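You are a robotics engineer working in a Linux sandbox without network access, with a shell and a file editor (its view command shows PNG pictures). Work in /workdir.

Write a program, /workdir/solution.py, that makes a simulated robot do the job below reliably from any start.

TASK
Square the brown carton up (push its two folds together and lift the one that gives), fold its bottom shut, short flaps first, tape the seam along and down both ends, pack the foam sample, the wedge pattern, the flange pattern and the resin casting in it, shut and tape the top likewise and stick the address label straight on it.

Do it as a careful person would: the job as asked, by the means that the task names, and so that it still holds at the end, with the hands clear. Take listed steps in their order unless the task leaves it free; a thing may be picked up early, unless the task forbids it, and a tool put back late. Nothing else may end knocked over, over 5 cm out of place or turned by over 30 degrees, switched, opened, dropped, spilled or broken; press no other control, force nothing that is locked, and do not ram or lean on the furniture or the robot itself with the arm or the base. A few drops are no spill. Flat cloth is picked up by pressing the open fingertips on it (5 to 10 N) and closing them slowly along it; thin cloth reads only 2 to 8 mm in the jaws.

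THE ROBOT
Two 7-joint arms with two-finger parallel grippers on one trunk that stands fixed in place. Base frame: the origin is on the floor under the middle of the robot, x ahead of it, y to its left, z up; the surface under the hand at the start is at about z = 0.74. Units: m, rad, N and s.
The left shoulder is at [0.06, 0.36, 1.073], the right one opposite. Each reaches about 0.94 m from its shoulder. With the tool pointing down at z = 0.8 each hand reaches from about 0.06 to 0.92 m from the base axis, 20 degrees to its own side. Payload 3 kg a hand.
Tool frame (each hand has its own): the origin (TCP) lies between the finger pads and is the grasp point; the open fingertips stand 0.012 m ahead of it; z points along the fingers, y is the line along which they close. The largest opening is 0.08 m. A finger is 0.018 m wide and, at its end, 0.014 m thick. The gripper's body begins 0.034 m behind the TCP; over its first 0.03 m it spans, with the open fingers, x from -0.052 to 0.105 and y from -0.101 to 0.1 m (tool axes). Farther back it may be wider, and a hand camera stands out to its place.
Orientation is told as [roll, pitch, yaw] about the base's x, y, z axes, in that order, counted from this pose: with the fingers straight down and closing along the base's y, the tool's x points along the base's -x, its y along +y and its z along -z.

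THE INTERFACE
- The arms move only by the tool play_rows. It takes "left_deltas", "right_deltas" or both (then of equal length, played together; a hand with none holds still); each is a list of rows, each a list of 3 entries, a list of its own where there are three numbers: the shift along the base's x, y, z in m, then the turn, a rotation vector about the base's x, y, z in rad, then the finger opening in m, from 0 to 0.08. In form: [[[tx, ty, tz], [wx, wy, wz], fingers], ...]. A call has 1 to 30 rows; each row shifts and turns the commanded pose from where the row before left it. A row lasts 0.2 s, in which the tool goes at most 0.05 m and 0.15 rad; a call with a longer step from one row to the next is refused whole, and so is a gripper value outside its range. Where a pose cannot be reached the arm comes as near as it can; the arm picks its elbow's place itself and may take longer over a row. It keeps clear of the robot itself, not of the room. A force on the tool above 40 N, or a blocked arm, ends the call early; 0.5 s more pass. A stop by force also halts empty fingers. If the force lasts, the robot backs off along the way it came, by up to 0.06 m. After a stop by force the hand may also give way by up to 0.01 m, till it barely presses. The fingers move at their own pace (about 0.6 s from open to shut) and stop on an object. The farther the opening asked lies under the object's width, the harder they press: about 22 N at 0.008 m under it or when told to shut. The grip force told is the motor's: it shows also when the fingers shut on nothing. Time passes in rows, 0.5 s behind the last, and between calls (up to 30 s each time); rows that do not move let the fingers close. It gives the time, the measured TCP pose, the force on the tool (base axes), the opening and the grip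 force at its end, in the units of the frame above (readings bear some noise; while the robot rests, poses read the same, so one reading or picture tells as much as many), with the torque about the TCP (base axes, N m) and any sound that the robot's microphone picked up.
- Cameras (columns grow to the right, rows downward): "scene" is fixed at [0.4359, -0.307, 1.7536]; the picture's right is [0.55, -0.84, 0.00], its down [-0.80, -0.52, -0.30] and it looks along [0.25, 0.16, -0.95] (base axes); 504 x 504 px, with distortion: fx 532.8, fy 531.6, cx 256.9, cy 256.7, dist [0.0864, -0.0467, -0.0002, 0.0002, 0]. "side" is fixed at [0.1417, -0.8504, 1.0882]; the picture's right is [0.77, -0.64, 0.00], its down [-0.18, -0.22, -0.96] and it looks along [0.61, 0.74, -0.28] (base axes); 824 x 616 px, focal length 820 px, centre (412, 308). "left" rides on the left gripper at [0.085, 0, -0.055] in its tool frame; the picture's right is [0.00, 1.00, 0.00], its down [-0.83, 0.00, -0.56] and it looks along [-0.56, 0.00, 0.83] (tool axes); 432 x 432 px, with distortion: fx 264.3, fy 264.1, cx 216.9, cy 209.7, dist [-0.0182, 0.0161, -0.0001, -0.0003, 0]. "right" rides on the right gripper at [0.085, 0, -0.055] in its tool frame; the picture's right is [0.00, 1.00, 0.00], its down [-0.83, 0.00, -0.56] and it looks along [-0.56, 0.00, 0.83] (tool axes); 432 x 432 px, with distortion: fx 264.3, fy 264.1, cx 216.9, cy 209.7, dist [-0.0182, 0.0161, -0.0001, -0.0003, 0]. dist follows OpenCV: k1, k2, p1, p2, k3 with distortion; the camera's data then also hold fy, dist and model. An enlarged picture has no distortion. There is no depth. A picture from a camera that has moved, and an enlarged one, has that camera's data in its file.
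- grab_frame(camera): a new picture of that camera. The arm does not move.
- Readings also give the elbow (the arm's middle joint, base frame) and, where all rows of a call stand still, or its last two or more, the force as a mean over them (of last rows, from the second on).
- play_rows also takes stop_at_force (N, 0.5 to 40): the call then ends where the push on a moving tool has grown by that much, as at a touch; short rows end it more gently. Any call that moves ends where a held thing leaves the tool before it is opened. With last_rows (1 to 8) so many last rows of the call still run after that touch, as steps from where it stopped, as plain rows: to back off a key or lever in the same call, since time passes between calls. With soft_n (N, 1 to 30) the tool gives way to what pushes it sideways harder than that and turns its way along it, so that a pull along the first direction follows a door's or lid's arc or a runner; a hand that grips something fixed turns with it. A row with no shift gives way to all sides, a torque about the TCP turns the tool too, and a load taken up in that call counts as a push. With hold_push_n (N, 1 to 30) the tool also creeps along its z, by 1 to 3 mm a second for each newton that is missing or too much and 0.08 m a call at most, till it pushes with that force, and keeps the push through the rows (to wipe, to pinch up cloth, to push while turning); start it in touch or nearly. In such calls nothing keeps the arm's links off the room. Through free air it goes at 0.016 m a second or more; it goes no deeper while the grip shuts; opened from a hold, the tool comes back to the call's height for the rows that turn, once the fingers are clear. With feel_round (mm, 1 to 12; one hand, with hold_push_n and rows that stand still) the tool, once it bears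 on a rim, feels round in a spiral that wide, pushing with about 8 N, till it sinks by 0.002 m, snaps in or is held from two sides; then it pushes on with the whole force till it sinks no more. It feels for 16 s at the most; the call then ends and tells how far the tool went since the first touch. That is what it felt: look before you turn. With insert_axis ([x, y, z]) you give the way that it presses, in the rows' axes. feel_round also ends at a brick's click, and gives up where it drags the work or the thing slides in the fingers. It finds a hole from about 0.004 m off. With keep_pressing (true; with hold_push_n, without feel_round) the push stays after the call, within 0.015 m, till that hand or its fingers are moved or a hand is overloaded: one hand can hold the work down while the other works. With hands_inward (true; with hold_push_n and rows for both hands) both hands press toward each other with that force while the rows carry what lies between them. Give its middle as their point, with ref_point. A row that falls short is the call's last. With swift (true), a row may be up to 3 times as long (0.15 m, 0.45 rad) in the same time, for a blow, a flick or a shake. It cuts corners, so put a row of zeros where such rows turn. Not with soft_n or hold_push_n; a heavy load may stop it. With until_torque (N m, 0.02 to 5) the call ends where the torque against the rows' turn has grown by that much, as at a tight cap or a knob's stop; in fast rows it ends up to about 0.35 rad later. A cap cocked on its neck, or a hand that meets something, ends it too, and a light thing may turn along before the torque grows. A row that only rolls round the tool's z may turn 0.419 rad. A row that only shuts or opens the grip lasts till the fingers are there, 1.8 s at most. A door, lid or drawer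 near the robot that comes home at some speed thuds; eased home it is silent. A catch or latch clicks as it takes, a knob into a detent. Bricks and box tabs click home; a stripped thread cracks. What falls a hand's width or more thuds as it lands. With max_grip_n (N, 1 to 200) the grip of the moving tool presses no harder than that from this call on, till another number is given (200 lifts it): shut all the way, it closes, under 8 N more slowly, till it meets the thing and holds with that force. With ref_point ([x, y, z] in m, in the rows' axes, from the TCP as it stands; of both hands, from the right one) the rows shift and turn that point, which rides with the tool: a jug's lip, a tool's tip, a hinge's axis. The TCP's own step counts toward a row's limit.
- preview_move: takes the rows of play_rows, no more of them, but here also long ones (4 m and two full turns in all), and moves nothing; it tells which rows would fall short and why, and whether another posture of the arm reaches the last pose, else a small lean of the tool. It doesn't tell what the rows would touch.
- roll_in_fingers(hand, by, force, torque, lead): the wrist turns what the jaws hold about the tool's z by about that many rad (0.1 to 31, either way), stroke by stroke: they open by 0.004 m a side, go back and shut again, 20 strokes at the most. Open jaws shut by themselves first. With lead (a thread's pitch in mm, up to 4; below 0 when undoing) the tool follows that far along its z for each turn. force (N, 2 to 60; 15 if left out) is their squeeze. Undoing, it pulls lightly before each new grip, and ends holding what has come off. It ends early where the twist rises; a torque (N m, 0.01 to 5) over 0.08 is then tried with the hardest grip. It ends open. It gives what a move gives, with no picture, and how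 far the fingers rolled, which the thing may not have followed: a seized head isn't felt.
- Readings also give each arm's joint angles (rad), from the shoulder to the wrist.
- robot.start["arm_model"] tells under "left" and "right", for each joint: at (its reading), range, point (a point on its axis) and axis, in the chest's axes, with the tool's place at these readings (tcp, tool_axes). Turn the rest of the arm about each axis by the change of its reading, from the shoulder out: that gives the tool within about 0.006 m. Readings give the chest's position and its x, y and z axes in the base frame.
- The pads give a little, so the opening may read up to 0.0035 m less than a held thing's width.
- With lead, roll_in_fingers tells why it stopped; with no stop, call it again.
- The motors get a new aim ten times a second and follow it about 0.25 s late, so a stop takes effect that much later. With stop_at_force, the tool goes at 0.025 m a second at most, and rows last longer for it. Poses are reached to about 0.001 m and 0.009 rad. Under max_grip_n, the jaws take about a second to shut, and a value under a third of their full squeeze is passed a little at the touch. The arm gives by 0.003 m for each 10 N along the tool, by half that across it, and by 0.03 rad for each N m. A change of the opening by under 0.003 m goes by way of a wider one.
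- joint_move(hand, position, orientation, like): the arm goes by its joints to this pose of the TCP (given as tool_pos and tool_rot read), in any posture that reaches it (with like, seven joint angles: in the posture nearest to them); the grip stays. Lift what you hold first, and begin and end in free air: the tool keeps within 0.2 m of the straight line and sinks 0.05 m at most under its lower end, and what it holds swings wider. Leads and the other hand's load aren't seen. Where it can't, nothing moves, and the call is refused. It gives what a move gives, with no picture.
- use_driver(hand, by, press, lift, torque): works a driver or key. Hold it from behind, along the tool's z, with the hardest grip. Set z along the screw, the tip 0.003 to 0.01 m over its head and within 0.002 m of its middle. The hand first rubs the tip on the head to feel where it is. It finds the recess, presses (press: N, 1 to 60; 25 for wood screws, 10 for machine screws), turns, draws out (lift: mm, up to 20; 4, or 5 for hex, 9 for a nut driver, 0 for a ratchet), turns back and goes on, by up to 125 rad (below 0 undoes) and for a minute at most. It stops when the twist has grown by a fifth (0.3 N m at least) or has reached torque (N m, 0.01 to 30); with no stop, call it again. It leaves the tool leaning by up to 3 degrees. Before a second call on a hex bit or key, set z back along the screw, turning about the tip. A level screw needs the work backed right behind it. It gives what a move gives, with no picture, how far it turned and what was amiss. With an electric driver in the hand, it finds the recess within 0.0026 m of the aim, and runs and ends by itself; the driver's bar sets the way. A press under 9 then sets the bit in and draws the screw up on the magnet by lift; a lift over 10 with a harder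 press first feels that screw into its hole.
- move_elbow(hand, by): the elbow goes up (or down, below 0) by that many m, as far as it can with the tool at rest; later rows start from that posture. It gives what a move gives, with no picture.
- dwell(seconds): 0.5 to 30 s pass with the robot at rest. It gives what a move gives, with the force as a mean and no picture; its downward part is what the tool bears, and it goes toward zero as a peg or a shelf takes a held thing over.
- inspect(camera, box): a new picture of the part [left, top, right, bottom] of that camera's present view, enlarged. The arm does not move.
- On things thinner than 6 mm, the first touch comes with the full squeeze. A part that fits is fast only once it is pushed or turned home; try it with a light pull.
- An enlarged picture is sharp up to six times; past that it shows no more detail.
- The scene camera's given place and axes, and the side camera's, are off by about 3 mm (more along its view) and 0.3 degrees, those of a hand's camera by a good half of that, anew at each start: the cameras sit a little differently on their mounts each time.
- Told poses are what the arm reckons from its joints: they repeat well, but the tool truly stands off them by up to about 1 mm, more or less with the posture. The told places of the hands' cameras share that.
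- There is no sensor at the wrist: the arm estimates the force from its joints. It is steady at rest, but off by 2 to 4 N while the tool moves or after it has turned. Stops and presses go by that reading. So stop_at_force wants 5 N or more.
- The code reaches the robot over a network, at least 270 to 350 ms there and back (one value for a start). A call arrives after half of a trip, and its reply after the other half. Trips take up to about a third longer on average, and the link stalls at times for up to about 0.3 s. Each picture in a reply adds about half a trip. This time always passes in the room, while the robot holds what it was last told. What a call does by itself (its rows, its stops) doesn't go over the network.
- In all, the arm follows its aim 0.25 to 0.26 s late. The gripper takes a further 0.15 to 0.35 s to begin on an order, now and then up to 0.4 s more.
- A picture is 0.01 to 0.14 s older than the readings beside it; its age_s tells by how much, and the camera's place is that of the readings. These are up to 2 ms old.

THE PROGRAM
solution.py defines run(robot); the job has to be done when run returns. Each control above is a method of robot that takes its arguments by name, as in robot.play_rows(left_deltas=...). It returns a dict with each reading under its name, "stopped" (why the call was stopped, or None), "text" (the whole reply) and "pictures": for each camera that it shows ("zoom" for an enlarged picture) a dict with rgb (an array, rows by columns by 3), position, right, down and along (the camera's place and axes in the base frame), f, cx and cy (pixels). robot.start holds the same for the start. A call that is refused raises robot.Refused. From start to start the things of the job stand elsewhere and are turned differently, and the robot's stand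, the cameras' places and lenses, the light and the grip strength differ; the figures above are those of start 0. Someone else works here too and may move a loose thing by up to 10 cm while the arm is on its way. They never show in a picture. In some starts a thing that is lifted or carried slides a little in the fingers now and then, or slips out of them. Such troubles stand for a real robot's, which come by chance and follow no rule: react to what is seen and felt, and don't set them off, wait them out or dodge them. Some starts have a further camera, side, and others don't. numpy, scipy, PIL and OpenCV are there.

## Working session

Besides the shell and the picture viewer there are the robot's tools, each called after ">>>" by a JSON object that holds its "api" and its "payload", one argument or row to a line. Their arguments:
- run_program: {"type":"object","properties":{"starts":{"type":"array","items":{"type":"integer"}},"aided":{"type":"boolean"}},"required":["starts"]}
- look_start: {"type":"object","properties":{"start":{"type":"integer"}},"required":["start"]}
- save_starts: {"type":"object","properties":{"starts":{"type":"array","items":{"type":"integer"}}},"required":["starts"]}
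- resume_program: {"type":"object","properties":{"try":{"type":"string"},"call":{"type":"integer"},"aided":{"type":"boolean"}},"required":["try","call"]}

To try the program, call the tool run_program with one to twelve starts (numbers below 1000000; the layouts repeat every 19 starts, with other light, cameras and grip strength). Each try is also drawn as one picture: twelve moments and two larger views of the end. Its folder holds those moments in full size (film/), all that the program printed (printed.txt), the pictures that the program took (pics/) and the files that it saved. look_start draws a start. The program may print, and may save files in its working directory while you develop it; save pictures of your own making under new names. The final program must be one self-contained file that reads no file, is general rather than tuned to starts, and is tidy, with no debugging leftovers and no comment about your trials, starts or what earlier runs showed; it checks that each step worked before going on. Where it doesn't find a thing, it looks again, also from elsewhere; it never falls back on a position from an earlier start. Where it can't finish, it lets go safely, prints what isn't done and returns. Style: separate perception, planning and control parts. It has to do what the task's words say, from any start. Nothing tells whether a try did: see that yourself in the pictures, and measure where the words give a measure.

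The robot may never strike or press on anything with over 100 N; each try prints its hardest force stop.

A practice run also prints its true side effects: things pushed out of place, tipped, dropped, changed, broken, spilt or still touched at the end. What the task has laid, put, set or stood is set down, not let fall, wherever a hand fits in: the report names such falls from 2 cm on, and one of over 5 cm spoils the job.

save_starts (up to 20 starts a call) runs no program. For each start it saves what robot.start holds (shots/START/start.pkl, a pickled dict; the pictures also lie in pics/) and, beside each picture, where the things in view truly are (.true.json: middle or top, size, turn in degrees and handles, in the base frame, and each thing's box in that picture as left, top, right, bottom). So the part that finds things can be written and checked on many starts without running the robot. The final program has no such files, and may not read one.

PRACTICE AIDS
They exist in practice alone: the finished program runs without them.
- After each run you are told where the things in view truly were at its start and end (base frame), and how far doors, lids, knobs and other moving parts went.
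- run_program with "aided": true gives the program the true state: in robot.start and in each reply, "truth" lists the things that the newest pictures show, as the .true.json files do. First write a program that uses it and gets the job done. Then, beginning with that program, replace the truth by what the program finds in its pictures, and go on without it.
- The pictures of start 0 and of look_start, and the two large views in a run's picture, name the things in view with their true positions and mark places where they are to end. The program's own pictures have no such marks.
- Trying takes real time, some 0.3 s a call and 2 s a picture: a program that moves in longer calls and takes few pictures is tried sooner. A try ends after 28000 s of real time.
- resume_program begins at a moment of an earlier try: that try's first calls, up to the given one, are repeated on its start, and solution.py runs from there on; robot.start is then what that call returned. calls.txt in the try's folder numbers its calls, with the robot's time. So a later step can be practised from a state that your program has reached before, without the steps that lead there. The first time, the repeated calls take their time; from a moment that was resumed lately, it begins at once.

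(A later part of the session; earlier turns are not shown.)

```bash
cd /workdir; cat src/4_control.py; sed -n 1,305p src/5_job.py
```

```text
# ======================================================================
# Control: the arms
# ======================================================================

ROW_SHIFT, ROW_TURN = 0.04, 0.14
SHORTFALLS = 8                   # small ones that a stroke may have


class Arms:
    """Plays strokes, and keeps track of where each hand has been told to be."""

    def __init__(self, robot):
        self.robot = robot
        self.reply = robot.start
        self.sounds = []
        self.aim = {hand: self.pose(hand).jaws(float(np.clip(self.opening(hand), 0, 0.08)))
                    for hand in HANDS}

    def pose(self, hand):
        turn = Rotation.from_euler("xyz", self.reply[f"{hand}_tool_rot"]).as_matrix()
        return Pose(np.array(self.reply[f"{hand}_tool_pos"], float), turn @ DOWN)

    def opening(self, hand):
        return self.reply[f"{hand}_gripper_width"]

    def holds(self, hand):
        """Whether the fingers grip something thicker than card."""
        return self.opening(hand) > 0.012 and self.reply[f"{hand}_grip_force"] > 3

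    def off_aim(self, hand, goal, distance=0.01):
        pose = self.pose(hand)
        return (np.linalg.norm(pose.p - goal.p) > distance
                or np.linalg.norm(rotation_vector(pose.R @ goal.R.T)) > 6 * distance)

    def trim(self, hand):
        """Count further moves from where the hand really is."""
        self.aim[hand] = self.pose(hand).jaws(self.aim[hand].grip)

    def divided(self, stroke, finely=True):
        """The stroke with a pose for each moving hand in each row."""
        now = {hand: self.aim[hand] for index, hand in enumerate(HANDS) if any(pair[index] for pair in stroke)}
        rows = []
        for pair in stroke:
            goals = {hand: pair[HANDS.index(hand)] or now[hand] for hand in now}
            ways = {hand: turning(hand, now[hand], goal) for hand, goal in goals.items()}
            count = max(max(goal.rows, np.linalg.norm(goal.p - now[hand].p) / ROW_SHIFT,
                            *(np.linalg.norm(rotation_vector(ways[hand](s + 0.01) @ ways[hand](s).T))
                              * 100 / ROW_TURN for s in (0, 0.5, 0.99))) for hand, goal in goals.items())
            for share in np.linspace(0, 1, int(np.ceil(count - 1e-6)) + 1)[1:] if finely else (1,):
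                rows.append({hand: Pose(now[hand].p + share * (goal.p - now[hand].p), ways[hand](share),
                                        float(now[hand].grip if goal.grip is None else goal.grip))
                             for hand, goal in goals.items()})
            now = rows[-1]
        return rows

    def deltas(self, rows):
        deltas = {}
        for hand in rows[0]:
            poses = [self.aim[hand]] + [row[hand] for row in rows]
            deltas[f"{hand}_deltas"] = [[(b.p - a.p).tolist(), rotation_vector(b.R @ a.R.T).tolist(), b.grip]
                                        for a, b in zip(poses, poses[1:])]
        return deltas

    def misses(self, stroke):
        """How many of the stroke's first 30 poses the arms would not reach from their present posture."""
        text = self.robot.preview_move(**self.deltas(self.divided(stroke[:30], finely=False)))["text"]
        return text.count("short by") + sum(rows.count(",") for rows in re.findall(r"fall short: ([^(]*)", text))

    def easiest(self, strokes):
        """The first of the strokes that is within reach, or else the one that is most nearly so."""
        misses = []
        for stroke in strokes:
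            misses.append(self.misses(stroke))
            if not misses[-1]:
                break
        return strokes[np.argmin(misses)]

    def send(self, rows, **options):
        """Play up to 30 rows, and give the number of those that were begun."""
        self.reply = self.robot.play_rows(**self.deltas(rows), **options)
        for line in re.findall(r"heard:(.*)", self.reply["text"]):
            self.sounds += re.findall(r"\w+", line)
        ended = re.search(r"(?:stopped in|arm can:) row (\d+)", f"{self.reply['stopped']} {self.reply['text']}")
        count = min(int(ended.group(1)), len(rows)) if ended else len(rows)
        self.aim.update(rows[count - 1])
        return count

    def play(self, stroke, **options):
        """Play a stroke in the base frame; raise Trouble if it is stopped or falls well short."""
        rows, self.sounds = self.divided(stroke), []
        for _ in range(len(rows) // 30 + SHORTFALLS):
            rows = rows[self.send(rows[:30], **options):]
            short = re.findall(r"(left|right) hand out of reach", self.reply["text"])
            astray = any(self.off_aim(hand, self.aim[hand], 0.02) for hand in short)
            for hand in HANDS if self.reply["stopped"] else short:
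                self.trim(hand)
                if self.reply[f"{hand}_grip_force"] < 3 and self.opening(hand) > self.aim[hand].grip + 0.004:
                    self.aim[hand] = self.aim[hand].jaws(min(self.opening(hand), 0.08))
            if self.reply["stopped"] or astray:
                break
            if not rows:
                return
            rows = self.divided([tuple(map(row.get, HANDS)) for row in rows])
        raise Trouble(self.reply["stopped"] or "a pose is out of reach")

    def move(self, hand, *poses):
        self.play(alone(hand, *poses))

    def try_play(self, stroke, **options):
        try:
            self.play(stroke, **options)
        except Trouble:
            return False
        return True

    def feel(self, hand, *poses):
        """Move slowly through the poses, but no farther than to a touch."""
        try:
            self.play(alone(hand, *poses), stop_at_force=8)
        except Trouble as trouble:
            if "changed by" not in str(trouble):
                raise

    def travel(self, pair):
        """Go through free air, rising early, and end with elbow and wrist in a plain posture."""
        halfway = tuple(goal and Pose(self.aim[hand].p + (goal.p - self.aim[hand].p)
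                                      * (0.35, 0.35, 0.8 if goal.p[2] > self.aim[hand].p[2] else 0.1),
                                      turning(hand, self.aim[hand], goal)(0.3))
                        for hand, goal in zip(HANDS, pair))
        self.try_play([halfway, pair])
        for hand, goal in zip(HANDS, pair):
            joints = self.reply[f"{hand}_joint angles"]
            if goal and (self.off_aim(hand, goal) or abs(joints[2]) > 0.9 or abs(joints[4]) > 0.9):
                self.reposture(hand, goal)

    def reposture(self, hand, goal, like=None):
        """Go to the goal by the joints, in a posture like the given or else the plain one."""
        azimuth = bearing(goal.p - SHOULDERS[hand])
        turns = np.radians([-azimuth, twist(hand, goal)[0] - azimuth]) * SIDES[hand]
        try:
            self.reply = self.robot.joint_move(
                hand=hand, position=goal.p.tolist(), like=like or [turns[0], 0.0, 0.0, 2.1, 0.0, 1.0, turns[1]],
                orientation=Rotation.from_matrix(goal.R @ DOWN).as_euler("xyz").tolist())
        except self.robot.Refused:
            pass
        self.trim(hand)
        if self.off_aim(hand, goal):
            raise Trouble(f"the {hand} hand can't get into place")

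    def raise_elbow(self, hand):
        self.reply = self.robot.move_elbow(hand=hand, by=0.15)

    def back_off(self):
        """Take both hands off whatever they touch, up and apart."""
        low = [hand for hand in HANDS if self.aim[hand].p[2] < 1.12]
        for hand in low:
            pose = self.aim[hand]
            away = Z if pose.R[2, 2] < -0.85 else unit(0.5 * Z - pose.R[:, 2])
            self.try_play(alone(hand, pose.shifted(0.03 * away).slow(4)))
        for hand in low:
            pose = self.aim[hand]
            inward = unit((SHOULDERS[hand] - pose.p) * (1, 1, 0)) * 0.04 * (stretch(hand, pose) > 0.62)
            rise = max(1.07 - pose.p[2], 0.06)
            self.try_play(alone(hand, pose.up(0.6 * rise).slow(8), pose.up(rise).shifted(inward).slow(4)))
        for hand in HANDS:
            crowding = 0.3 - (self.aim["left"].p[1] - self.aim["right"].p[1])
            if crowding > 0:
                self.try_play(alone(hand, self.aim[hand].shifted(Y * SIDES[hand] * min(crowding, 0.15))))

    def picture(self, hand):
        reply = self.robot.grab_frame(camera=hand)
        return reply["pictures"][hand]


# ======================================================================
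# The job
# ======================================================================

ATTEMPTS = 6
WHOLE_TABLE = (0.3, 1.0, -0.62, 0.36)
GUN_AREA = (0.3, 1.0, -0.95, 0.0)
LABEL_AREA = (0.5, 1.05, -0.3, 0.35)
SHORT_FOLDED, ALL_FOLDED = (68, 68, 0, 0), (88, 88, 45, 45)
FLARED = (0, 0, -31, -24)
SPRUNG_BACK = (110, 110, 58, 58)  # loose flaps stay no farther in than this
LIGHT_GRIP, FULL_GRIP = 12, 200  # in newtons; in the light one the tape gun can swing


class Job:
    """The steps.  Each begins by looking at how things stand, so that it can be tried again."""

    def __init__(self, robot):
        self.arms = Arms(robot)
        self.white, self.mount = {}, {}   # each camera's colour of the table, and its shift
        self.table = self.layout = self.carton = self.label = self.gun = self.gun_home = None
        self.items = {}              # name: shape and place of what is still on the table
        self.carried = None          # hand and pose at which the item in it was taken
        self.stowed = set()          # items that have been carried to the carton
        self.handle = None           # the gun's handle as seen when it was taken
        self.has_label = False
        self.lift = 0.11             # at which items are carried

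    def steps(self):
        packing = [(f"pack the {stowing.name}", lambda stowing=stowing: self.pack(stowing))
                   for stowing in PACKING]
        return [("find the things", self.survey),
                ("make room for the carton", self.make_room),
                ("square the carton up", self.square_up),
                ("stand the carton bottom up", self.stand_up),
                ("fold the bottom shut", lambda: self.fold_flaps(STILTS)),
                ("tape the bottom", lambda: self.tape(STILTS)),
                ("turn the carton upright", self.turn_upright),
                ("open the top wide", self.flare),
                *packing,
                ("fold the top shut", lambda: self.fold_flaps(SHUT)),
                ("tape the top", lambda: self.tape(SHUT)),
                ("stick the label on", self.stick_label),
                ("press the label down", self.press_label)]

    def run(self):
        steps = self.steps()
        while steps and self.attempt(*steps[0]):
            steps.pop(0)
        print("Not done: " + "; ".join(name for name, _ in steps) if steps else "All done.")

    def attempt(self, name, step):
        for _ in range(ATTEMPTS):
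            try:
                step()
                return True
            except (Trouble, self.arms.robot.Refused) as trouble:
                print(f"Could not {name}: {trouble}")
                self.let_go()
        return False

    def let_go(self):
        """Take the hands clear and put down what they hold."""
        for _ in range(3):
            try:
                self.arms.back_off()
                if self.handle is not None and self.arms.holds("right"):
                    self.arms.travel((survey_poses(0.55)[0], None))
                    self.return_gun()
                if self.carried and self.arms.holds(self.carried[0]):
                    self.put_down(*self.carried)
                break
            except (Trouble, self.arms.robot.Refused) as trouble:
                print(f"Could not let go as planned: {trouble}")
        if not self.arms.holds("right"):
            self.handle = None
        self.carried = None

    def let_fingers_open(self):
        """Free the right hand from something that rests on the table."""
        self.arms.move("right", self.arms.aim["right"].jaws(0.06).slow(4))
        self.arms.back_off()

    # ---- Looking ----

    def look(self, *hands):
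        views = []
        for hand in hands or HANDS:
            view = View(self.arms.picture(hand), self.white.get(hand))
            if self.mount.get(hand) is None and self.arms.opening(hand) > 0.078:
                self.mount[hand] = camera_shift(view)
            if self.mount.get(hand) is not None:
                view.position += self.mount[hand] @ view.axes
            for other in HANDS:
                parts = hand_parts(self.arms.opening(other))[:4 if other == hand else None]
                view.hide([self.arms.pose(other).carry(part) for part in parts])
            self.white[hand] = view.white
            self.arms.trim(hand)
            views.append(view)
        return views

    def look_over_table(self, *direction):
        views = []
        for x in (0.56, 0.76):
            self.arms.travel(survey_poses(x, *direction))
            views += self.look()
        return views

    def glances(self, near=None):
        """One set of views after another, each from elsewhere, as glare or a hand may hide a thing."""
        if near:
            x, y = np.clip(near.x, 0.5, 0.72), np.clip(near.y, 0.0, 0.25)
            self.arms.travel((looking(vec(x, y, TABLE), -10, 75, 0.42).jaws(0.08), None))
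            yield self.look("left")
        for direction in ((72, 0), (58, 22), (64, -12)):
            yield self.look_over_table(*direction)

    def survey(self):
        self.white, self.mount = {}, {}
        finders = {"carton": functools.partial(find_flat_carton, area=(*WHOLE_TABLE[:3], 0.1)),
                   "tape gun": functools.partial(find_gun, area=GUN_AREA),
                   "label": functools.partial(find_label, area=LABEL_AREA)}
        finders.update({name: functools.partial(find_item, item=item, area=WHOLE_TABLE) for name, item in ITEMS.items()})
        things, views = {}, None
        for seen in self.glances():
            views = views or seen
            things = {name: things.get(name) or find(seen) for name, find in finders.items()}
            if all(things.values()):
                break
        else:
            raise Trouble("can't see the " + ", ".join(name for name in things if not things[name]))
        self.carton, self.label = things["carton"].place, things["label"]
        self.gun = self.gun_home = things["tape gun"].place
        self.items = {name: (item, things[name].place) for name, item in ITEMS.items()}
        self.table = find_table(views, placed(lying_carton(2))(self.carton)
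                                + placed(GUN_PARTS)(self.gun)
                                + [place.to_base(part) for item, place in self.items.values()
                                   for part in item.parts])
        self.layout = plan_layout(self.table, self.fixtures())

    def fixtures(self):
        return (board_boxes(self.table) + [Box.about(self.label, [part]) for part in (FEEDER, LABEL + Z * FEEDER_HEIGHT)]
                + [Box.about(self.gun, [part]) for part in GUN_PARTS])

    def obstacles(self, but=None):
        return self.fixtures() + [Box.about(place, item.parts)
                                  for name, (item, place) in self.items.items() if name != but]

    def see_carton(self, height, *stages):
        """Look at the carton from both ends; a stage is a shape and its likely states.

        Gives the index of the stage that fits best, its state and the views.
        """
        for area in (None, around(self.carton, 0.16)):
            poses = carton_view_poses(self.carton, height)
            poses = poses[0].jaws(0.0 if self.has_label else 0.08), poses[1]
            self.arms.travel(raised(poses, 0.05) if area else poses)
            views = self.look()
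            yaws = np.arange(-45, 46, 9) + self.carton.yaw
            finds = [locate(views, "card", shape, states, self.carton, area, yaws) for shape, states in stages]
            best = max(filter(None, finds), key=lambda found: found.score, default=None)
            if best and (area or best.score > 0.7):
                self.carton = best.place
                return [found is best for found in finds].index(True), best.state, views
        raise Trouble("can't make out the carton")

    def follow_carton(self, views, shape, states):
        """Check in passing that the carton is where it was, and allow for a small shift."""
        found = locate(views, "card", shape, states, self.carton, least=0.5)
        if found is None:
            raise Trouble("the carton has been moved")
        if not found.place.near(self.carton, 0.009, 2.5):
            self.carton = found.place

    def see_flaps(self, middle, *states):
        """The folds of the standing carton's upper flaps; it is first brought to the work place if need be."""
        work = self.layout.work
        stages = [(lambda folds: standing_carton(middle, np.minimum(folds, SPRUNG_BACK)), states)]
        if middle == STILTS:
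            stages.append(rigid(standing_carton(STILTS, OPEN, 70)))
        for moves_left in (2, 1, 0):
            skewed, flaps, _ = self.see_carton(middle + 0.02, *stages)
            if not skewed and (self.carton.near(work, 0.022, 7) or not moves_left):
                return flaps
            if skewed or middle == STILTS and min(flaps[2:]) <= 25:
                self.carry(SHIFT, work, work)
            elif min(flaps[2:]) <= 25 < max(flaps[2:]):
                return flaps
            else:
                if not self.arms.try_play(sliding_stroke(self.carton, work, middle, flaps)):
                    self.let_fingers_open()
                self.carton = work
        raise Trouble("the carton doesn't stay square")

    def seek_item(self, name):
        """Look for an item round its last place, and then all over the table."""
        for views in self.glances(self.items[name][1]):
            finds = [(find_item(views, item, area=WHOLE_TABLE), item) for item in ITEMS[name].postures()]
            finds = [(found.score + 0.08 * (item is ITEMS[name]), item, found.place)
                     for found, item in finds if found]
            if finds:
                self.items[name] = max(finds, key=lambda find: find[0])[1:]
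                return
        raise Trouble(f"can't see the {name}")

    # ---- Moving items ----

    def pick(self, name, plan):
        """Take an item up with the grasp that plan(item, place) gives; None if it gives none.

        Where it is hidden from close by, a second look from afar has to make sure of its place.
        """
        sure = False
        for _ in range(ATTEMPTS):
            item, place = self.items[name]
            grasp = plan(item, place)
            if grasp is None:
                return None
            hand, pose = grasp.hand, grasp.pose.at(place)
            self.arms.move(hand, pose.up(self.lift + 0.02), pose.up(0.065))
            found = find_item(self.look(hand), item, place)
            if found and found.place.near(place, 0.015, 15):
                self.items[name], pose = (item, found.place), grasp.pose.at(found.place)
            elif not sure:
                self.arms.move(hand, pose.up(self.lift))
                self.make_way(hand)
                self.seek_item(name)
                sure = self.items[name][0] is item and self.items[name][1].distance(place) < 0.008
                continue
            sure = False
            self.arms.move(hand, pose.up(0.035).slow(2), pose.slow(4), pose.jaws(0.0).slow(5))
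            if item.fits(self.arms.opening(hand)):
                self.carried = hand, pose
                self.arms.move(hand, pose.jaws(0.0).up(0.03).slow(3), pose.jaws(0.0).up(self.lift))
                if self.arms.holds(hand):
                    return grasp
            self.carried = None
            self.arms.move(hand, self.arms.aim[hand].jaws(pose.grip).slow(3), pose.up(self.lift))
        raise Trouble(f"can't get hold of the {name}")

    def make_way(self, hand):
        if hand == "right":
            self.arms.travel((None, survey_poses(0.56)[1]))

    def put_down(self, hand, pose):
        """Lower what the hand holds at this pose until it bears, and let go."""
        held = pose.jaws(0.0)
        self.arms.move(hand, held.up(self.lift), held.up(0.05), held.up(0.025).slow(3))
        self.arms.feel(hand, held.up(-0.001))
        self.carried = None
        self.arms.move(hand, self.arms.aim[hand].jaws(pose.grip).slow(4), pose.up(0.04).slow(2), pose.up(self.lift))
        self.make_way(hand)

    def park(self, name, beside, room=None):
        """Move an item to where it is out of the room and can be packed from, or else a stage nearer."""
        lean = next(stowing.lean for stowing in PACKING if stowing.name == name)
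        later = carton_box(self.layout.work)
        boxes = self.obstacles(name) + beside
        spots, rooms = [], []

        def plan(item, place):
            grasp = plan_grasp(item, place, boxes, HANDS, (0, 12, -12, 24, -24, -34), (0, 14, -14), (0, 1, -1))
            rooms.append(grasp.room)
            if grasp.room < -0.002:
                return None
            spot = plan_parking(item, place, grasp, lean, self.table, boxes, later, room)
            if grasp.hand == "right":
                spot = spot or plan_parking(item, place, grasp, 0, self.table, boxes)
                self.arms.travel((LEFT_ASIDE, None))
            spots.append(spot)
            return spot and grasp

        grasp = self.pick(name, plan)
        if grasp:
            self.put_down(grasp.hand, grasp.held.at(spots[-1]))
            self.items[name] = self.items[name][0], spots[-1]
        elif rooms[-1] < -0.002:
            self.pull(name, boxes)

    def pull(self, name, boxes):
        self.seek_item(name)
        hand, poses = plan_pull(*self.items[name], self.table, boxes)
        if hand == "right":
            self.arms.travel((LEFT_ASIDE, None))
        self.arms.move(hand, *poses)
        self.make_way(hand)
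        self.seek_item(name)

    def make_room(self):
        """Move the items that lie where the carton and the hands will be."""
        drag = plan_drag(self.carton, self.layout.squaring, self.fixtures())[1]
        room = underside(self.layout.room, swept(drag[::3]))
        flat = [Box.about(self.carton, lying_carton(2))]
        leans = {stowing.name: stowing.lean for stowing in PACKING}
        for name in 3 * sorted(self.items, key=lambda name: -self.items[name][1].y):
            item, place = self.items[name]
            boxes = self.fixtures() + carton_box(self.layout.work)
            if (Box.about(place, item.parts).gap(room) < 0.012
                    or plan_grasp(item, place, boxes, ("left",), (leans[name],)).room < 0.003):
                self.park(name, flat, room)

    # ---- The carton ----
```

```bash
cd /workdir; sed -n 305,680p src/5_job.py
```

```text
    def see_lying_carton(self):
        """The angle to which the lying carton is opened."""
        return self.see_carton(0.04, (lying_shape, [(2,), (20,), (45,), (68,)]))[1][0]

    def still_there(self, angle):
        return shows_carton(self.look(), self.carton, lying_carton(angle))

    def square_up(self):
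        goal = self.layout.squaring
        ways = itertools.cycle(((0.0045, 0.0065), (0.006, 0.01), (0.0035, 0.008)))
        for _ in range(9):
            angle = self.see_lying_carton()
            if angle > 55:
                return
            if angle < 35 and not self.carton.near(goal, 0.012, 4):
                end, stroke = plan_drag(self.carton, goal, self.obstacles())
                self.arms.play(stroke[:1])
                if self.still_there(angle):
                    self.arms.play(stroke[1:])
                    self.carton = end
                continue
            hover, lift, bend = (at(self.carton, stroke) for stroke in
                                 squaring_strokes(angle if angle > 6 else 2, *next(ways)))
            self.arms.play(hover)
            if self.still_there(angle) and not self.arms.try_play(lift + bend):
                self.arms.back_off()
        raise Trouble("it doesn't stay open")

    def carry(self, turn, pivot, end):
        self.arms.play(carrying_stroke(turn, self.carton, pivot, end))
        self.carton = end

    def stand_up(self):
        """The hands square the carton as they clamp it, and it stays so while it stands."""
        work = self.layout.work
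        standing = (lambda state: standing_carton(STILTS, OPEN, state[0]), [(90,), (70,)])
        for _ in range(4):
            stage, state, _ = self.see_carton(0.1, standing, (lying_shape, [(68,), (85,)]))
            if stage == 1:
                self.carton = Place(*self.carton.to_base(X * cos(state[0]) * WIDTH / 2)[:2], self.carton.yaw)
                pivot = Place(*self.layout.squaring.to_base(X * 0.03)[:2], self.layout.squaring.yaw)
                self.carry(STAND_UP, pivot, pivot if self.layout.cramped else work)
            elif abs(state[0] - 90) > 4 or not self.carton.near(work, 0.022, 7):
                self.carry(SHIFT, work, work)
            else:
                return
        raise Trouble("it doesn't stand square")

    def fold_flaps(self, middle):
        begun = OPEN if middle == STILTS else FLARED
        states = [begun, SHORT_FOLDED[:2] + begun[2:], ALL_FOLDED[:3] + begun[3:], ALL_FOLDED]
        flaps = self.see_flaps(middle, *states)
        if min(flaps[:2]) < 32 and max(flaps[2:]) < 15:
            self.arms.play(at(self.carton, short_flap_stroke(middle, 130 if middle == STILTS else 120)))
            flaps = self.see_flaps(middle, *states)
            if min(flaps[:2]) < 32:
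                raise Trouble("a short flap is still up")
        if min(flaps[2:]) < 28:
            near, far = np.minimum(flaps[2:], (begun[2], 3)) - 3
            self.arms.play(self.arms.easiest([at(self.carton, long_flap_stroke(self.carton, middle, near, far, fold))
                                              for fold in (-90, -35, -20, -5, 10)]))
            flaps = self.see_flaps(middle, *states)
        if min(flaps[2:]) < 28:
            raise Trouble("a long flap is still up")

    def turn_upright(self):
        turning = self.layout.turning
        for _ in range(5):
            views = self.see_carton(0.1, *map(rigid, POSTURES.values()))[2]
            posture, self.carton = find_posture(views, self.carton)
            if posture == "upright":
                return
            if posture == "bottom up" and self.layout.cramped:
                self.bring_shut_carton(STILTS, turning)
            self.carry(LAY_DOWN if posture == "bottom up" else SET_UPRIGHT, turning, turning)
        raise Trouble("it doesn't turn over")

    def flare(self):
        flaps = self.see_flaps(SHUT, OPEN, FLARED)
        if max(flaps[2:]) > -12:
            self.arms.play(at(self.carton, flaring_stroke()))
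            flaps = self.see_flaps(SHUT, OPEN, FLARED)
        if max(flaps[2:]) > -12:
            raise Trouble("a long flap is still in the way")

    # ---- Taping ----

    def see_gun(self, boxes):
        """Look at the gun from over its last place, or else seek it all over the table."""
        above = gun_grasp(self.gun).shifted(-0.03 * heading(self.gun.yaw)).up(0.2).jaws(0.08)
        found, sides = None, (1, -1)
        if hand_room("right", above, boxes) > 0.02:
            self.arms.travel((None, above))
            found = find_gun(self.look("right"), around(self.gun, 0.13), sides)
        for _ in range(3):
            if found is None:
                self.arms.travel((None, looking(vec(0.62, -0.56, TABLE), 0, 72, 0.55).jaws(0.08)))
                views = self.look("right")
                found = find_gun(views, GUN_AREA, sides)
            if found is None:
                views += self.look_over_table()
                found = find_gun(views[1:], GUN_AREA, sides)
            if found:
                return found
            standing = find_gun_on_edge(views, GUN_AREA)
            if standing is None:
                break
            if not self.arms.try_play(alone("right", *plan_gun_tipping(standing.place, standing.state))):
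                self.arms.back_off()
        raise Trouble("can't see the tape gun")

    def ready_gun(self):
        """See to it that the gun lies right side up, with room for the hand."""
        boxes = board_boxes(self.table) + carton_box(self.carton, 0.0)
        for _ in range(2 * ATTEMPTS):
            found = self.see_gun(boxes)
            expected, self.gun = found.place.near(self.gun, 0.03, 15), found.place
            room = gun_room if found.state > 0 else hoisting_room
            if not expected:
                continue
            if room(self.gun, boxes) < 0.006:
                self.gun, poses = plan_gun_shift(self.gun, self.gun_home, boxes, room)
            elif found.state < 0:
                self.gun, poses = plan_gun_flip(self.gun, self.table, boxes)
            else:
                return
            if not self.arms.try_play(alone("right", *poses), max_grip_n=LIGHT_GRIP):
                self.let_fingers_open()
            self.arms.play(alone("right", self.arms.aim["right"]), max_grip_n=FULL_GRIP)
        raise Trouble("can't get at the tape gun")

    def take_gun(self):
        for _ in range(ATTEMPTS):
            self.ready_gun()
            grasp = gun_grasp(self.gun)
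            self.arms.move("right", grasp.shifted(-0.02 * heading(self.gun.yaw)).up(0.08).jaws(0.08))
            if handle_at(self.look("right"), self.gun) < 0.3:
                continue
            self.arms.move("right", grasp.up(0.045).slow(2), grasp.slow(5), grasp.jaws(0.0).slow(5))
            if 0.016 < self.arms.opening("right") < 0.028:
                self.handle = handle_seen(self.look("right")[0], self.arms.pose("right"))
                if self.handle is not None:
                    self.arms.move("right", grasp.jaws(0.0).up(0.03).slow(4), grasp.jaws(0.0).up(0.1).slow(3))
                    if not self.gun.near(self.gun_home, 0.06, 30):
                        self.arms.move("right", grasp.jaws(0.0).up(0.28).slow(7), GUN_LEVEL.up(0.09).slow(12))
                    return
            self.arms.move("right", grasp.slow(3), grasp.up(0.1))
        raise Trouble("can't get hold of the tape gun")

    def gun_slip(self):
        """By how much the gun has turned and sunk in the fingers since it was taken; None if that isn't seen."""
        seen = handle_seen(self.look("right")[0], self.arms.pose("right"), self.handle)
        return None if seen is None else tuple(seen - self.handle)[:2]

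    def return_gun(self):
        if self.arms.aim["right"].R[2, 2] > -0.9:
            top = max(self.arms.aim["right"].p[2] - TABLE - 0.22, 2 * SHUT)
            way = gun_way(self.carton, min(top, STILTS + SHUT) + 0.03)
            self.arms.move("right", *way[::-1])
        rest = Pose(self.gun_home.origin, self.gun_home.axes)
        self.arms.move("right", rest.holding(gun_hold()).up(0.1).slow(14))
        slip, deeper = self.gun_slip() or (GUN_SAG / 2, 0.0)
        rest = rest.holding(gun_hold(slip, 0, deeper))
        self.arms.move("right", rest.up(0.04).slow(3), rest.up(0.015).slow(3))
        self.arms.feel("right", rest.up(-0.001))
        self.gun, self.handle = self.gun_home, None
        self.arms.move("right", self.arms.aim["right"].jaws(0.05).slow(4), rest.up(0.04).slow(2), rest.up(0.2))

    def lay_tape(self, top):
        way = gun_way(self.carton, top)
        self.arms.move("right", way[0].slow(14), *way[1:])
        held = self.gun_slip()
        if held is None:
            raise Trouble("can't see the tape gun in the hand")
        slip, deeper = held
        views = self.look("left")
        seen = gun_seen(views[0], self.arms.pose("right"), slip, deeper)
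        along = seen[1] if seen is not None and abs(seen[1]) > 0.005 else 0.0
        if abs(slip) > 21 or deeper > 0.01 or abs(along) > 0.018:
            raise Trouble("the tape gun has slid in the fingers")
        views[0].hide([self.arms.pose("right").carry(gun_hold().carry(part)) for part in GUN_PARTS], margin=6)
        self.follow_carton(views, lambda flaps: standing_carton(top - SHUT, flaps), [ALL_FOLDED, CLOSED])
        place = self.carton
        strokes, harder = (Taping(*(at(place, stroke) for stroke in
                                    taping_strokes(top, gun_hold(slip, along, deeper), extra)))
                           for extra in (0.0, 0.004))
        try:
            self.arms.play(strokes.hold_flaps)
            self.arms.play(strokes.anchor)
            if "rip" not in self.arms.sounds:
                strokes = harder
                self.arms.play(strokes.anchor)
            self.arms.play(strokes.onto_top)
            self.arms.play(strokes.along_top)
            self.arms.raise_elbow("left")
            self.arms.try_play(self.arms.easiest([strokes.come_back + at(place, stroke) for stroke in holding_strokes(top)]))
            self.arms.play(strokes.down_end)
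            self.lift_left_hand(top, strokes.let_carton_go)
            self.arms.play(strokes.cut + strokes.leave)
        except Trouble:
            self.lift_left_hand(top, strokes.let_carton_go)
            self.arms.try_play(alone("right", *gun_escape(place, top, self.arms.aim["right"])) + strokes.leave)
            raise

    def lift_left_hand(self, top, stroke):
        pose = self.arms.aim["left"]
        if self.arms.off_aim("left", stroke[-1][0], 0.05):
            rise = max(TABLE + top + 0.13 - pose.p[2], 0.0)
            self.arms.try_play(alone("left", pose.up(rise / 6).slow(2), pose.up(rise)) + stroke)

    def see_shut_carton(self, middle):
        """Gives the views; the long flaps may stand up, but their angle is not measured."""
        stages = [rigid(standing_carton(middle, flaps)) for flaps in (CLOSED, ALL_FOLDED)]
        return self.see_carton(middle + 0.02, *stages)[2]

    def bring_shut_carton(self, middle, goal):
        if not self.carton.near(goal, 0.013, 4):
            self.arms.play(sliding_stroke(self.carton, goal, middle, CLOSED))
            self.carton = goal
            self.see_shut_carton(middle)

    def taped(self, middle):
        seam, left, right = tape_cover(self.see_shut_carton(middle), self.carton, middle + SHUT)
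        return seam > 0.85 and min(left, right) > 0.026

    def tape(self, middle):
        if not self.taped(middle):
            self.bring_shut_carton(middle, self.layout.work)
            self.take_gun()
            self.lay_tape(middle + SHUT)
            self.return_gun()
            if not self.taped(middle):
                raise Trouble("the tape is not on all the way")

    # ---- Packing ----

    def is_packed(self, item):
        """Look down into the carton for the item, and take the carton's place anew."""
        for aside in (0, -10, 7):
            self.arms.travel(inside_view_poses(self.carton, aside))
            views = self.look()
            found = locate(views, "card", lambda flaps: standing_carton(SHUT, flaps), [FLARED], self.carton)
            if found is None:
                self.see_flaps(SHUT, FLARED)
                continue
            self.carton = found.place
            if lies_inside(views[0], self.carton, item):
                return True
        return False

    def pack(self, stowing):
        name, self.lift = stowing.name, 0.21
        if name in self.stowed and self.is_packed(ITEMS[name]):
            del self.items[name]
            return
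        self.arms.travel((None, inside_view_poses(self.carton)[1]))

        def plan(item, place):
            boxes = self.obstacles(name) + carton_box(self.carton)
            grasp = plan_grasp(item, place, boxes, ("left",), (stowing.lean,))
            return grasp if grasp.room > -0.003 else None

        if not self.pick(name, plan):
            self.park(name, carton_box(self.carton))
            raise Trouble("there was no room to take it")
        self.stowed.add(name)
        self.stow(stowing, self.items[name][0])
        if not self.is_packed(ITEMS[name]):
            raise Trouble("it is not in the carton")
        del self.items[name]

    def stow(self, stowing, item):
        """Set the item in the left hand down in the carton, and push it aside for the next."""
        def hand(tilt, lean, height, x=None):
            return inside(tilt, lean, height, x).at(self.carton)

        lean = stowing.lean
        self.arms.move("left", hand(0, lean, 0.25), hand(0, lean, 0.15), hand(0, lean, 0.11).slow(3))
        self.arms.trim("left")
        for tilt in (stowing.tilt, stowing.tilt / 2, 0):
            low = FLOOR + item.hi[2] * cos(tilt) + item.hi[1] * abs(sin(tilt))
            self.arms.move("left", hand(0, lean, low + 0.055).slow(2), hand(tilt, lean, low + 0.042).slow(4))
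            self.arms.feel("left", hand(tilt, lean, low))
            if self.arms.pose("left").p[2] < TABLE + low + 0.012 or tilt == 0:
                break
            self.arms.move("left", hand(tilt, lean, low + 0.045).slow(3))
        self.carried = None
        released = self.arms.aim["left"].jaws(self.arms.opening("left") + 0.011)
        self.arms.move("left", released.slow(4), hand(tilt, lean, max(0.072, released.p[2] - TABLE + 0.02)).slow(3))
        if stowing.push and tilt == stowing.tilt:
            tilt, x, opening = stowing.push
            lean = 5
            self.arms.move("left", hand(tilt, lean, 0.068).jaws(0.0).slow(6), hand(tilt, lean, 0.06))
            self.arms.feel("left", hand(tilt, lean, 0.038))
            if self.arms.pose("left").p[2] < TABLE + 0.046:
                upright = hand(0, lean, 0.038, x)
                self.arms.move("left", upright.slow(5), *[upright.jaws(grip).slow(2) for grip
                                                         in np.arange(0.02, opening + 0.001, 0.02)],
                               upright.jaws(max(opening - 0.03, 0)).slow(2))
        self.arms.move("left", hand(0, lean, 0.095).slow(5), hand(0, lean, 0.25))

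    # ---- The label ----

    def face_label(self):
        """Bring the left hand before the label, in a posture from which it reaches the label."""
        stroke = sum(label_pick_stroke(self.label), [])
        above = stroke[0][0].up(0.08)
        self.arms.move("left", above)
        for like in LABEL_POSTURES:
            if not self.arms.misses(stroke):
                break
            self.arms.reposture("left", above, like)
        self.arms.play(stroke[:1])

    def take_label(self):
        for _ in range(ATTEMPTS):
            self.face_label()
            label = find_label(self.look("left"), around(self.label, 0.12), self.label)
            if label is None:
                self.label = next(filter(None, (find_label(views, LABEL_AREA) for views in self.glances())), self.label)
                continue
            moved, self.label = label.distance(self.label) > 0.015, label
            if not moved:
                there, away = label_pick_stroke(label)
                self.arms.play(there)
                self.has_label = True
                self.arms.play(away)
                return
        raise Trouble("can't see the label on its feeder")

    def stick_label(self):
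        self.see_shut_carton(SHUT)
        if not self.has_label:
            self.bring_shut_carton(SHUT, plan_labelling(self.table, self.fixtures(), self.label, self.carton))
            self.take_label()
            self.see_shut_carton(SHUT)
        hold = label_hold()
        watch = looking(self.carton.to_base(LABEL_SPOT + Z * 0.06), self.carton.yaw + 165, 50, 0.32)
        self.arms.play([(label_hover(hold, 0.08).at(self.carton), watch.jaws(0.08))])
        for height in (0.05, 0.03, 0.025):
            self.arms.move("left", label_hover(hold, height).at(self.carton).slow(4))
            views = self.look("right")
            hold = label_seen(views[0], self.arms.pose("left"))
            if hold is None:
                self.has_label = False
                raise Trouble("the label is not in the hand")
            views[0].hide([self.arms.pose("left").carry(hold.carry(LABEL))])
            self.follow_carton(views, *rigid(standing_carton(SHUT, CLOSED)))
        self.has_label = False
        if not self.arms.try_play(at(self.carton, labelling_stroke(hold))):
            self.arms.move("left", self.arms.aim["left"].jaws(0.012).slow(4))
            self.arms.back_off()

    def see_stuck_label(self):
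        return find_stuck_label(self.see_shut_carton(SHUT), self.carton, LABEL_SPOT)

    def press_label(self):
        label = self.see_stuck_label()
        middle = LABEL_SPOT if label is None else vec(*label[:2], LABEL_SPOT[2])
        self.arms.play(at(self.carton, pressing_stroke(middle)))
        label = self.see_stuck_label()
        if label is None:
            raise Trouble("the label doesn't lie flat on the top")
        if abs(label[2]) > 6:
            print(f"The label is {abs(label[2]):.0f} degrees off straight.")


def run(robot):
    Job(robot).run()
```

```bash
cd /workdir; cat src/2b_finders.py; ls runs/061_start87 runs/061_start87/pics | head -40
```

```text
# ======================================================================
# Perception: finding and checking the things
# ======================================================================

PLACE_SPREAD = (0.02, 0.02, 15)


class Found(NamedTuple):
    place: Place
    state: np.ndarray            # angles of walls or flaps
    score: float


def level_grid(xs, ys, height=0.0):
    return np.stack(np.meshgrid(xs, ys, [height], indexing="ij"), -1)[:, :, 0]


def locate(views, colour, shape, states=((),), near=None, area=None,
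           yaws=range(0, 360, 15), least=0.55, spacing=5.0):
    """Find shape(state) at the expected place or else anywhere in the area; None if not there."""
    def model(values):
        return placed(shape(values[3:]))(values)

    def attempt(guesses):
        spread = PLACE_SPREAD + (20,) * len(states[0])
        return best_fit(views, colour, model, guesses, spread, least, spacing=spacing)

    fits = [attempt([(*near, *state) for state in states])] if near else []
    if area and not (fits and fits[0] and fits[0].score > 0.75):
        for state in states:
            parts = shape(state)
            marks = [(colour, inner_points(parts, 150 if len(parts) > 2 else 40))]
            fits.append(attempt([(*place, *state)
                                 for place in search(views, marks, area, yaws, 0.01, keep=2)]))
    best = max(filter(None, fits), key=lambda f: f.score, default=None)
    return best and Found(Place(*best.values[:2], wrap(best.values[2])), best.values[3:], best.score)


def rigid(parts):
    """The shape and the states of a thing that has no moving parts."""
    return lambda _: parts, [()]


def find_board(views):
    """The instruction board, known by its brown drawings."""
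    margins = on_board(*itertools.product((-0.185, -0.025, 0.025, 0.18), (0.02, 0.04, 0.06)),
                       *itertools.product((0.13, 0.17), (0.11, 0.14, 0.17)))
    marks = [("card", inner_points(DRAWINGS[:2], 40)), ("pale", margins)]
    guesses = search(views, marks, (0.6, 1.1, -0.7, 0.2), range(-32, 33, 8), 0.008, keep=4)
    best = best_fit(views, "card", placed(DRAWINGS), guesses, PLACE_SPREAD, 0.3, spacing=3.0)
    return best and Place(*best.values)


def straight_edge(views, lines):
    """Where, among parallel lines of points, the colour first changes along most of their length."""
    steps = []
    for view in views:
        pixels = view.project(lines)
        colours, clear = np.log(view.read(view.rgb, pixels) + 8), view.read(view.clear, pixels) > 0.99
        step = np.linalg.norm(colours[3:] - colours[:-3], axis=-1)
        steps.append(np.ma.array(step, mask=~(clear[3:] & clear[:-3])))
    steps = np.ma.hstack(steps)
    sharpness = np.ma.median(steps, axis=1).filled(0) * (steps.count(1) > 20)
    return lines[np.argmax(sharpness > 0.5 * sharpness.max()) + 2, 0]


def find_table(views, things):
    """The table's edges and the board on it; the things are left out of account."""
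    for view in views:
        view.hide(things, margin=5)
    lo, hi = np.vstack(things).min(0), np.vstack(things).max(0)
    lines = level_grid(np.arange(lo[0] + 0.03, 0.2, -0.0025), np.arange(-0.7, hi[1], 0.005), TABLE)
    front = straight_edge(views, lines)[0]
    lines = level_grid(front + np.arange(0.02, 0.4, 0.005), np.arange(hi[1] - 0.03, 0.7, 0.0025), TABLE)
    return Table(front, straight_edge(views, lines.swapaxes(0, 1))[1], find_board(views))


def lying_shape(state):
    return lying_carton(max(state[0], 0.5))


def find_flat_carton(views, area, near=None):
    """The flat or partly opened carton; the slots between its flaps tell its two ends apart."""
    found = locate(views, "card", lying_shape, [(2,)], near, area, range(0, 180, 10))
    if found is None or found.state[0] > 8:
        return found
    slot = np.array([(WIDTH - LENGTH / 2, side * y, 0.011)
                     for side in (-1, 1) for y in np.arange(0.06, 0.12, 0.005)])

    def dullest(place):
        lines = place.to_base(slot + X * np.arange(-0.012, 0.013, 0.002)[:, None, None])
        dips = []
        for view in views:
            pixels = view.project(lines)
            light = view.read(view.map("light"), pixels)[:, view.read(view.clear, pixels).min(0) > 0.99]
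            dips += list(light[3:-3].min(0) / np.median(light, axis=0))
        return np.mean(dips) if dips else 0.9

    turned = Place(*found.place.to_base(X * 2 * FLAT_MIDDLE)[:2], wrap(found.place.yaw + 180))
    if dullest(turned) < dullest(found.place):
        return locate(views, "card", lying_shape, [(2,)], turned)
    return found


def shows_carton(views, place, panels):
    """Whether the views show card where the panels should be, as far as they see them."""
    signs = evidence(views, "card", place.to_base(inner_points(panels, 400)))
    return np.sum(signs < -0.5) <= 0.12 * np.sum(np.abs(signs) > 0.5)


def find_item(views, item, near=None, area=None):
    yaws = [0] if item.round else range(0, 360, 30)
    return locate(views, item.colour, *rigid(item.parts), near, area, yaws, spacing=2.5)


def camera_shift(view):
    """How far a hand's camera sits off its given place, along its own axes, judged by the open fingers."""
    axes = np.array([Y, -X, Z]) @ spin(Y, CAMERA_TILT)
    pads = [(OPEN_PAD * (1, side, 1) - CAMERA) @ axes.T for side in (1, -1)]

    def model(shift):
        return [view.position + (pad - shift) @ view.axes for pad in pads]

    light = view.map("light")
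    level = np.median(view.read(light, view.project(inner_points(model(0), 60))))
    view.maps["pad"] = ramp(1.9 * level - light, level)
    guesses = np.vstack([np.zeros(3), np.eye(3), -np.eye(3)]) * 0.002
    best = best_fit([view], "pad", model, guesses, (0.003,) * 3, 0.45, reaches=(6, 4, 3, 2, 1.5, 1.5), spacing=1.5)
    return best and best.values


def handle_at(views, gun):
    """From -1 to 1, whether the views show the gun's handle at this place."""
    return evidence(views, "red", gun.to_base(inner_points([GUN_HANDLE], 60))).mean()


def find_gun(views, area, sides=(1,)):
    """The gun, known by its red handle and hub.  Its state is 1, or -1 where it lies with its plate up."""
    finds = []
    for side in sides:
        hub = GUN_HUB if side > 0 else GUN_HUB[GUN_HUB[:, 1] > 0.035] * (1, -1, 1)
        marks = [("red", inner_points([GUN_HANDLE], 30)), ("red", inner_points([hub], 24))]
        for guess in search(views, marks, area, range(-180, 180, 8), 0.008, keep=4):
            best = fit(views, "red", placed([GUN_HANDLE, hub]), guess, PLACE_SPREAD, spacing=3.0)
            place = Place(*best.values[:2], wrap(best.values[2]))
            signs = [evidence(views, colour, place.to_base(points)).mean() for colour, points in marks]
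            if best.score > 0.5 and best.count > 30 and min(signs) > 0.25:
                finds.append(Found(place, side, best.score + min(signs)))
    return max(finds, key=lambda found: found.score, default=None)


def find_gun_on_edge(views, area):
    """The gun where a fall has left it on its edge.  Its state is the side toward which its plate faces."""
    finds = []
    for side in (1, -1):
        handle, roll, hub = map(gun_on_edge(side).carry, (GUN_HANDLE, GUN_ROLL, GUN_HUB))
        marks = [("red", inner_points([handle], 30)), ("gun", inner_points([roll], 24))]
        for guess in search(views, marks, area, range(-180, 180, 8), 0.008, keep=2):
            best = fit(views, "gun", placed([handle, roll]), guess, PLACE_SPREAD, spacing=3.0)
            place = Place(*best.values[:2], wrap(best.values[2]))
            signs = [evidence(views, colour, place.to_base(points)).mean()
                     for colour, points in marks + [("red", inner_points([hub], 24))]]
            if best.score > 0.4 and min(signs[:2]) > 0.4:
                finds.append(Found(place, side, best.score + 0.3 * signs[2]))
    return max(finds, key=lambda found: found.score, default=None)


def find_label(views, area, near=None):
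    """The place of the label: its dark feeder is found first, and then which way the label lies on it."""
    rim = level_grid(np.arange(-0.025, 0.08, 0.015), (-0.05, 0.05), FEEDER_HEIGHT).reshape(-1, 3)
    rear = level_grid((0.07,), np.arange(-0.03, 0.031, 0.015), FEEDER_HEIGHT).reshape(-1, 3)
    paper = level_grid(np.arange(-0.05, 0.051, 0.02), (-0.031, 0.031), FEEDER_HEIGHT).reshape(-1, 3)
    guesses = [near] if near else []
    for place in search(views, [("dark", np.vstack([rim, rear])), ("pale", paper)], area,
                        range(-90, 91, 10), 0.006):
        feeder = fit(views, "dark", placed([FEEDER]), place, PLACE_SPREAD, spacing=3.0)
        if feeder.score > 0.25:
            middle = Place(*feeder.values).to_base(FEEDER.mean(0))
            guesses += [Place(*(middle - heading(yaw) * FEEDER.mean(0)[0])[:2], wrap(yaw))
                        for yaw in feeder.values[2] + vec(0, 90, -90)]
    best = best_fit(views, "pale", placed([LABEL + Z * FEEDER_HEIGHT]), guesses, (0.005, 0.005, 4), 0.55,
                    reaches=(5, 4, 3, 3), spacing=3.0)
    return best and Place(*best.values)


def handle_seen(view, tool, guess=(0, 0, 0)):
    """Slip, depth and side shift of the gun's handle, as the holding hand's camera sees them."""
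    front = block((-0.036, *GUN_HANDLE.min(0)[1:]), (0.04, *GUN_HANDLE.max(0)[1:]))

    def model(values):
        return [tool.carry(gun_hold(values[0], 0, values[1], values[2]).carry(front))]

    guesses = [(guess[0] + slip, *guess[1:]) for slip in (0, -6, 6, -12, 12, -18, 18)]
    best = best_fit([view], "red", model, guesses, (10, 0.004, 0.003), 0.45,
                    reaches=(10, 7, 4, 3, 2, 2), spacing=2.5)
    rows, columns = view.clear.shape
    covered = np.maximum(view.likeness("red"), view.map("light") < 0.2)[:rows // 5, columns // 6:-columns // 6]
    if best is None and covered.mean() > 0.8:
        return guess + vec(GUN_SAG, 0, 0)
    return best and best.values


def gun_seen(view, tool, slip, deeper):
    """How far the gun has slid along its handle, as the other hand's camera sees it."""
    def model(values):
        hold = gun_hold(*values)
        return [tool.carry(hold.carry(part)) for part in (GUN_HANDLE, GUN_ROLL)]

    best = best_fit([view], "gun", model, [(slip, 0, deeper, 0)], (1, 0.01, 0.002, 0.003), 0.3,
                    spacing=3.0)
    return best and best.values


def label_seen(view, tool):
    """The label's pose in the frame of the tool that holds it."""
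    def model(values):
        return [tool.carry(label_hold(*values).carry(LABEL))]

    guesses = [(12, turn, 0, 0) for turn in (0, -10, 10, -20, 20)]
    best = best_fit([view], "pale", model, guesses, (6, 10, 0.006, 0.006), 0.4, spacing=3.0)
    return best and label_hold(*best.values)


def find_stuck_label(views, place, near):
    """The label on the shut carton, in the carton's frame."""
    def model(values):
        return [place.to_base(LABEL @ spin(Z, values[2]).T + vec(*values[:2], 2 * SHUT))]

    guesses = [(near[0] + dx, near[1], turn) for dx in (0, -0.015, 0.015) for turn in (0, -12, 12)]
    best = best_fit(views, "pale", model, guesses, PLACE_SPREAD, 0.5, spacing=3.0)
    return best and best.values


def tape_tint(view, place, line):
    """How the colour beside a line in the seam's plane differs from that of the bare card farther out."""
    def colour(*offsets):
        points = place.to_base(line[:, None] + Y * vec(*offsets)[:, None])
        return np.median(np.log(view.read(view.rgb, view.project(points)) + 2), axis=1)

    bare = colour(-0.055, -0.048, -0.041, 0.041, 0.048, 0.055)
    return np.stack([colour(-0.012, -0.009, -0.006), colour(0.006, 0.009, 0.012)]) - bare


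def tape_cover(views, place, top):
    """The share of the seam under tape, and the lengths of the left and the right tail."""
    depths = np.arange(0.008, 0.041, 0.004)
    seam, tails = [], []
    for view, side in zip(views, (-1, 1)):
        tint = tape_tint(view, place, np.array([(side * x, 0, top) for x in np.arange(0.005, 0.105, 0.01)]))
        seam.append((tint[..., 0] - tint[..., 2]).min(0) > 0.3)
        tint = tape_tint(view, place, np.array([(side * END, 0, top - depth) for depth in depths]))
        tail = np.linalg.norm(tint, axis=-1).min(0) > 0.14
        tails.append(depths[tail].max() if tail[:3].sum() >= 2 else 0.0)
    return np.mean(seam), *tails


def find_posture(views, near):
    """How the carton with its taped bottom rests, and where.  The postures differ little in outline."""
    def place_of(posture):
        found = locate(views, "card", *rigid(POSTURES[posture]), near, around(near, 0.07), near.yaw + vec(-5, 0, 5))
        return found and found.place

    place = place_of("bottom up")
    if place:
        if tape_cover(views, place, STILTS + SHUT)[0] > 0.5:
            return "bottom up", place
        top = place.to_base(level_grid(np.linspace(-0.09, 0.09, 19), np.linspace(-0.03, 0.06, 10), 2 * SIDE))
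        if np.mean([np.percentile(view.read(view.map("light"), view.project(top)), 25) for view in views]) < 0.43:
            return "upright", place_of("upright") or place
    return "lying", place_of("lying") or near


def lies_inside(view, place, item):
    """Whether a view from above shows the item in the open carton."""
    grid = level_grid(np.arange(-0.106, 0.107, 0.004), np.arange(-0.076, 0.077, 0.004), FLOOR + 0.02)
    counts = (evidence([view], item.colour, place.to_base(grid)) > 0.2).sum(1)
    return counts[counts >= 2].sum() > 25
runs/061_start87:
calls.txt
ck0.pkl
ck1.pkl
film
film.png
log.txt
pics
printed.txt
short.txt
solution.py

runs/061_start87/pics:
000_left.json
000_left.png
000_right.json
000_right.png
000_scene.json
000_scene.png
000_side.json
000_side.png
002_left.json
002_left.png
003_right.json
003_right.png
006_left.json
006_left.png
007_right.json
007_right.png
010_left.json
010_left.png
020_left.json
020_left.png
030_left.json
030_left.png
034_left.json
034_left.png
037_left.json
037_left.png
042_left.json
```

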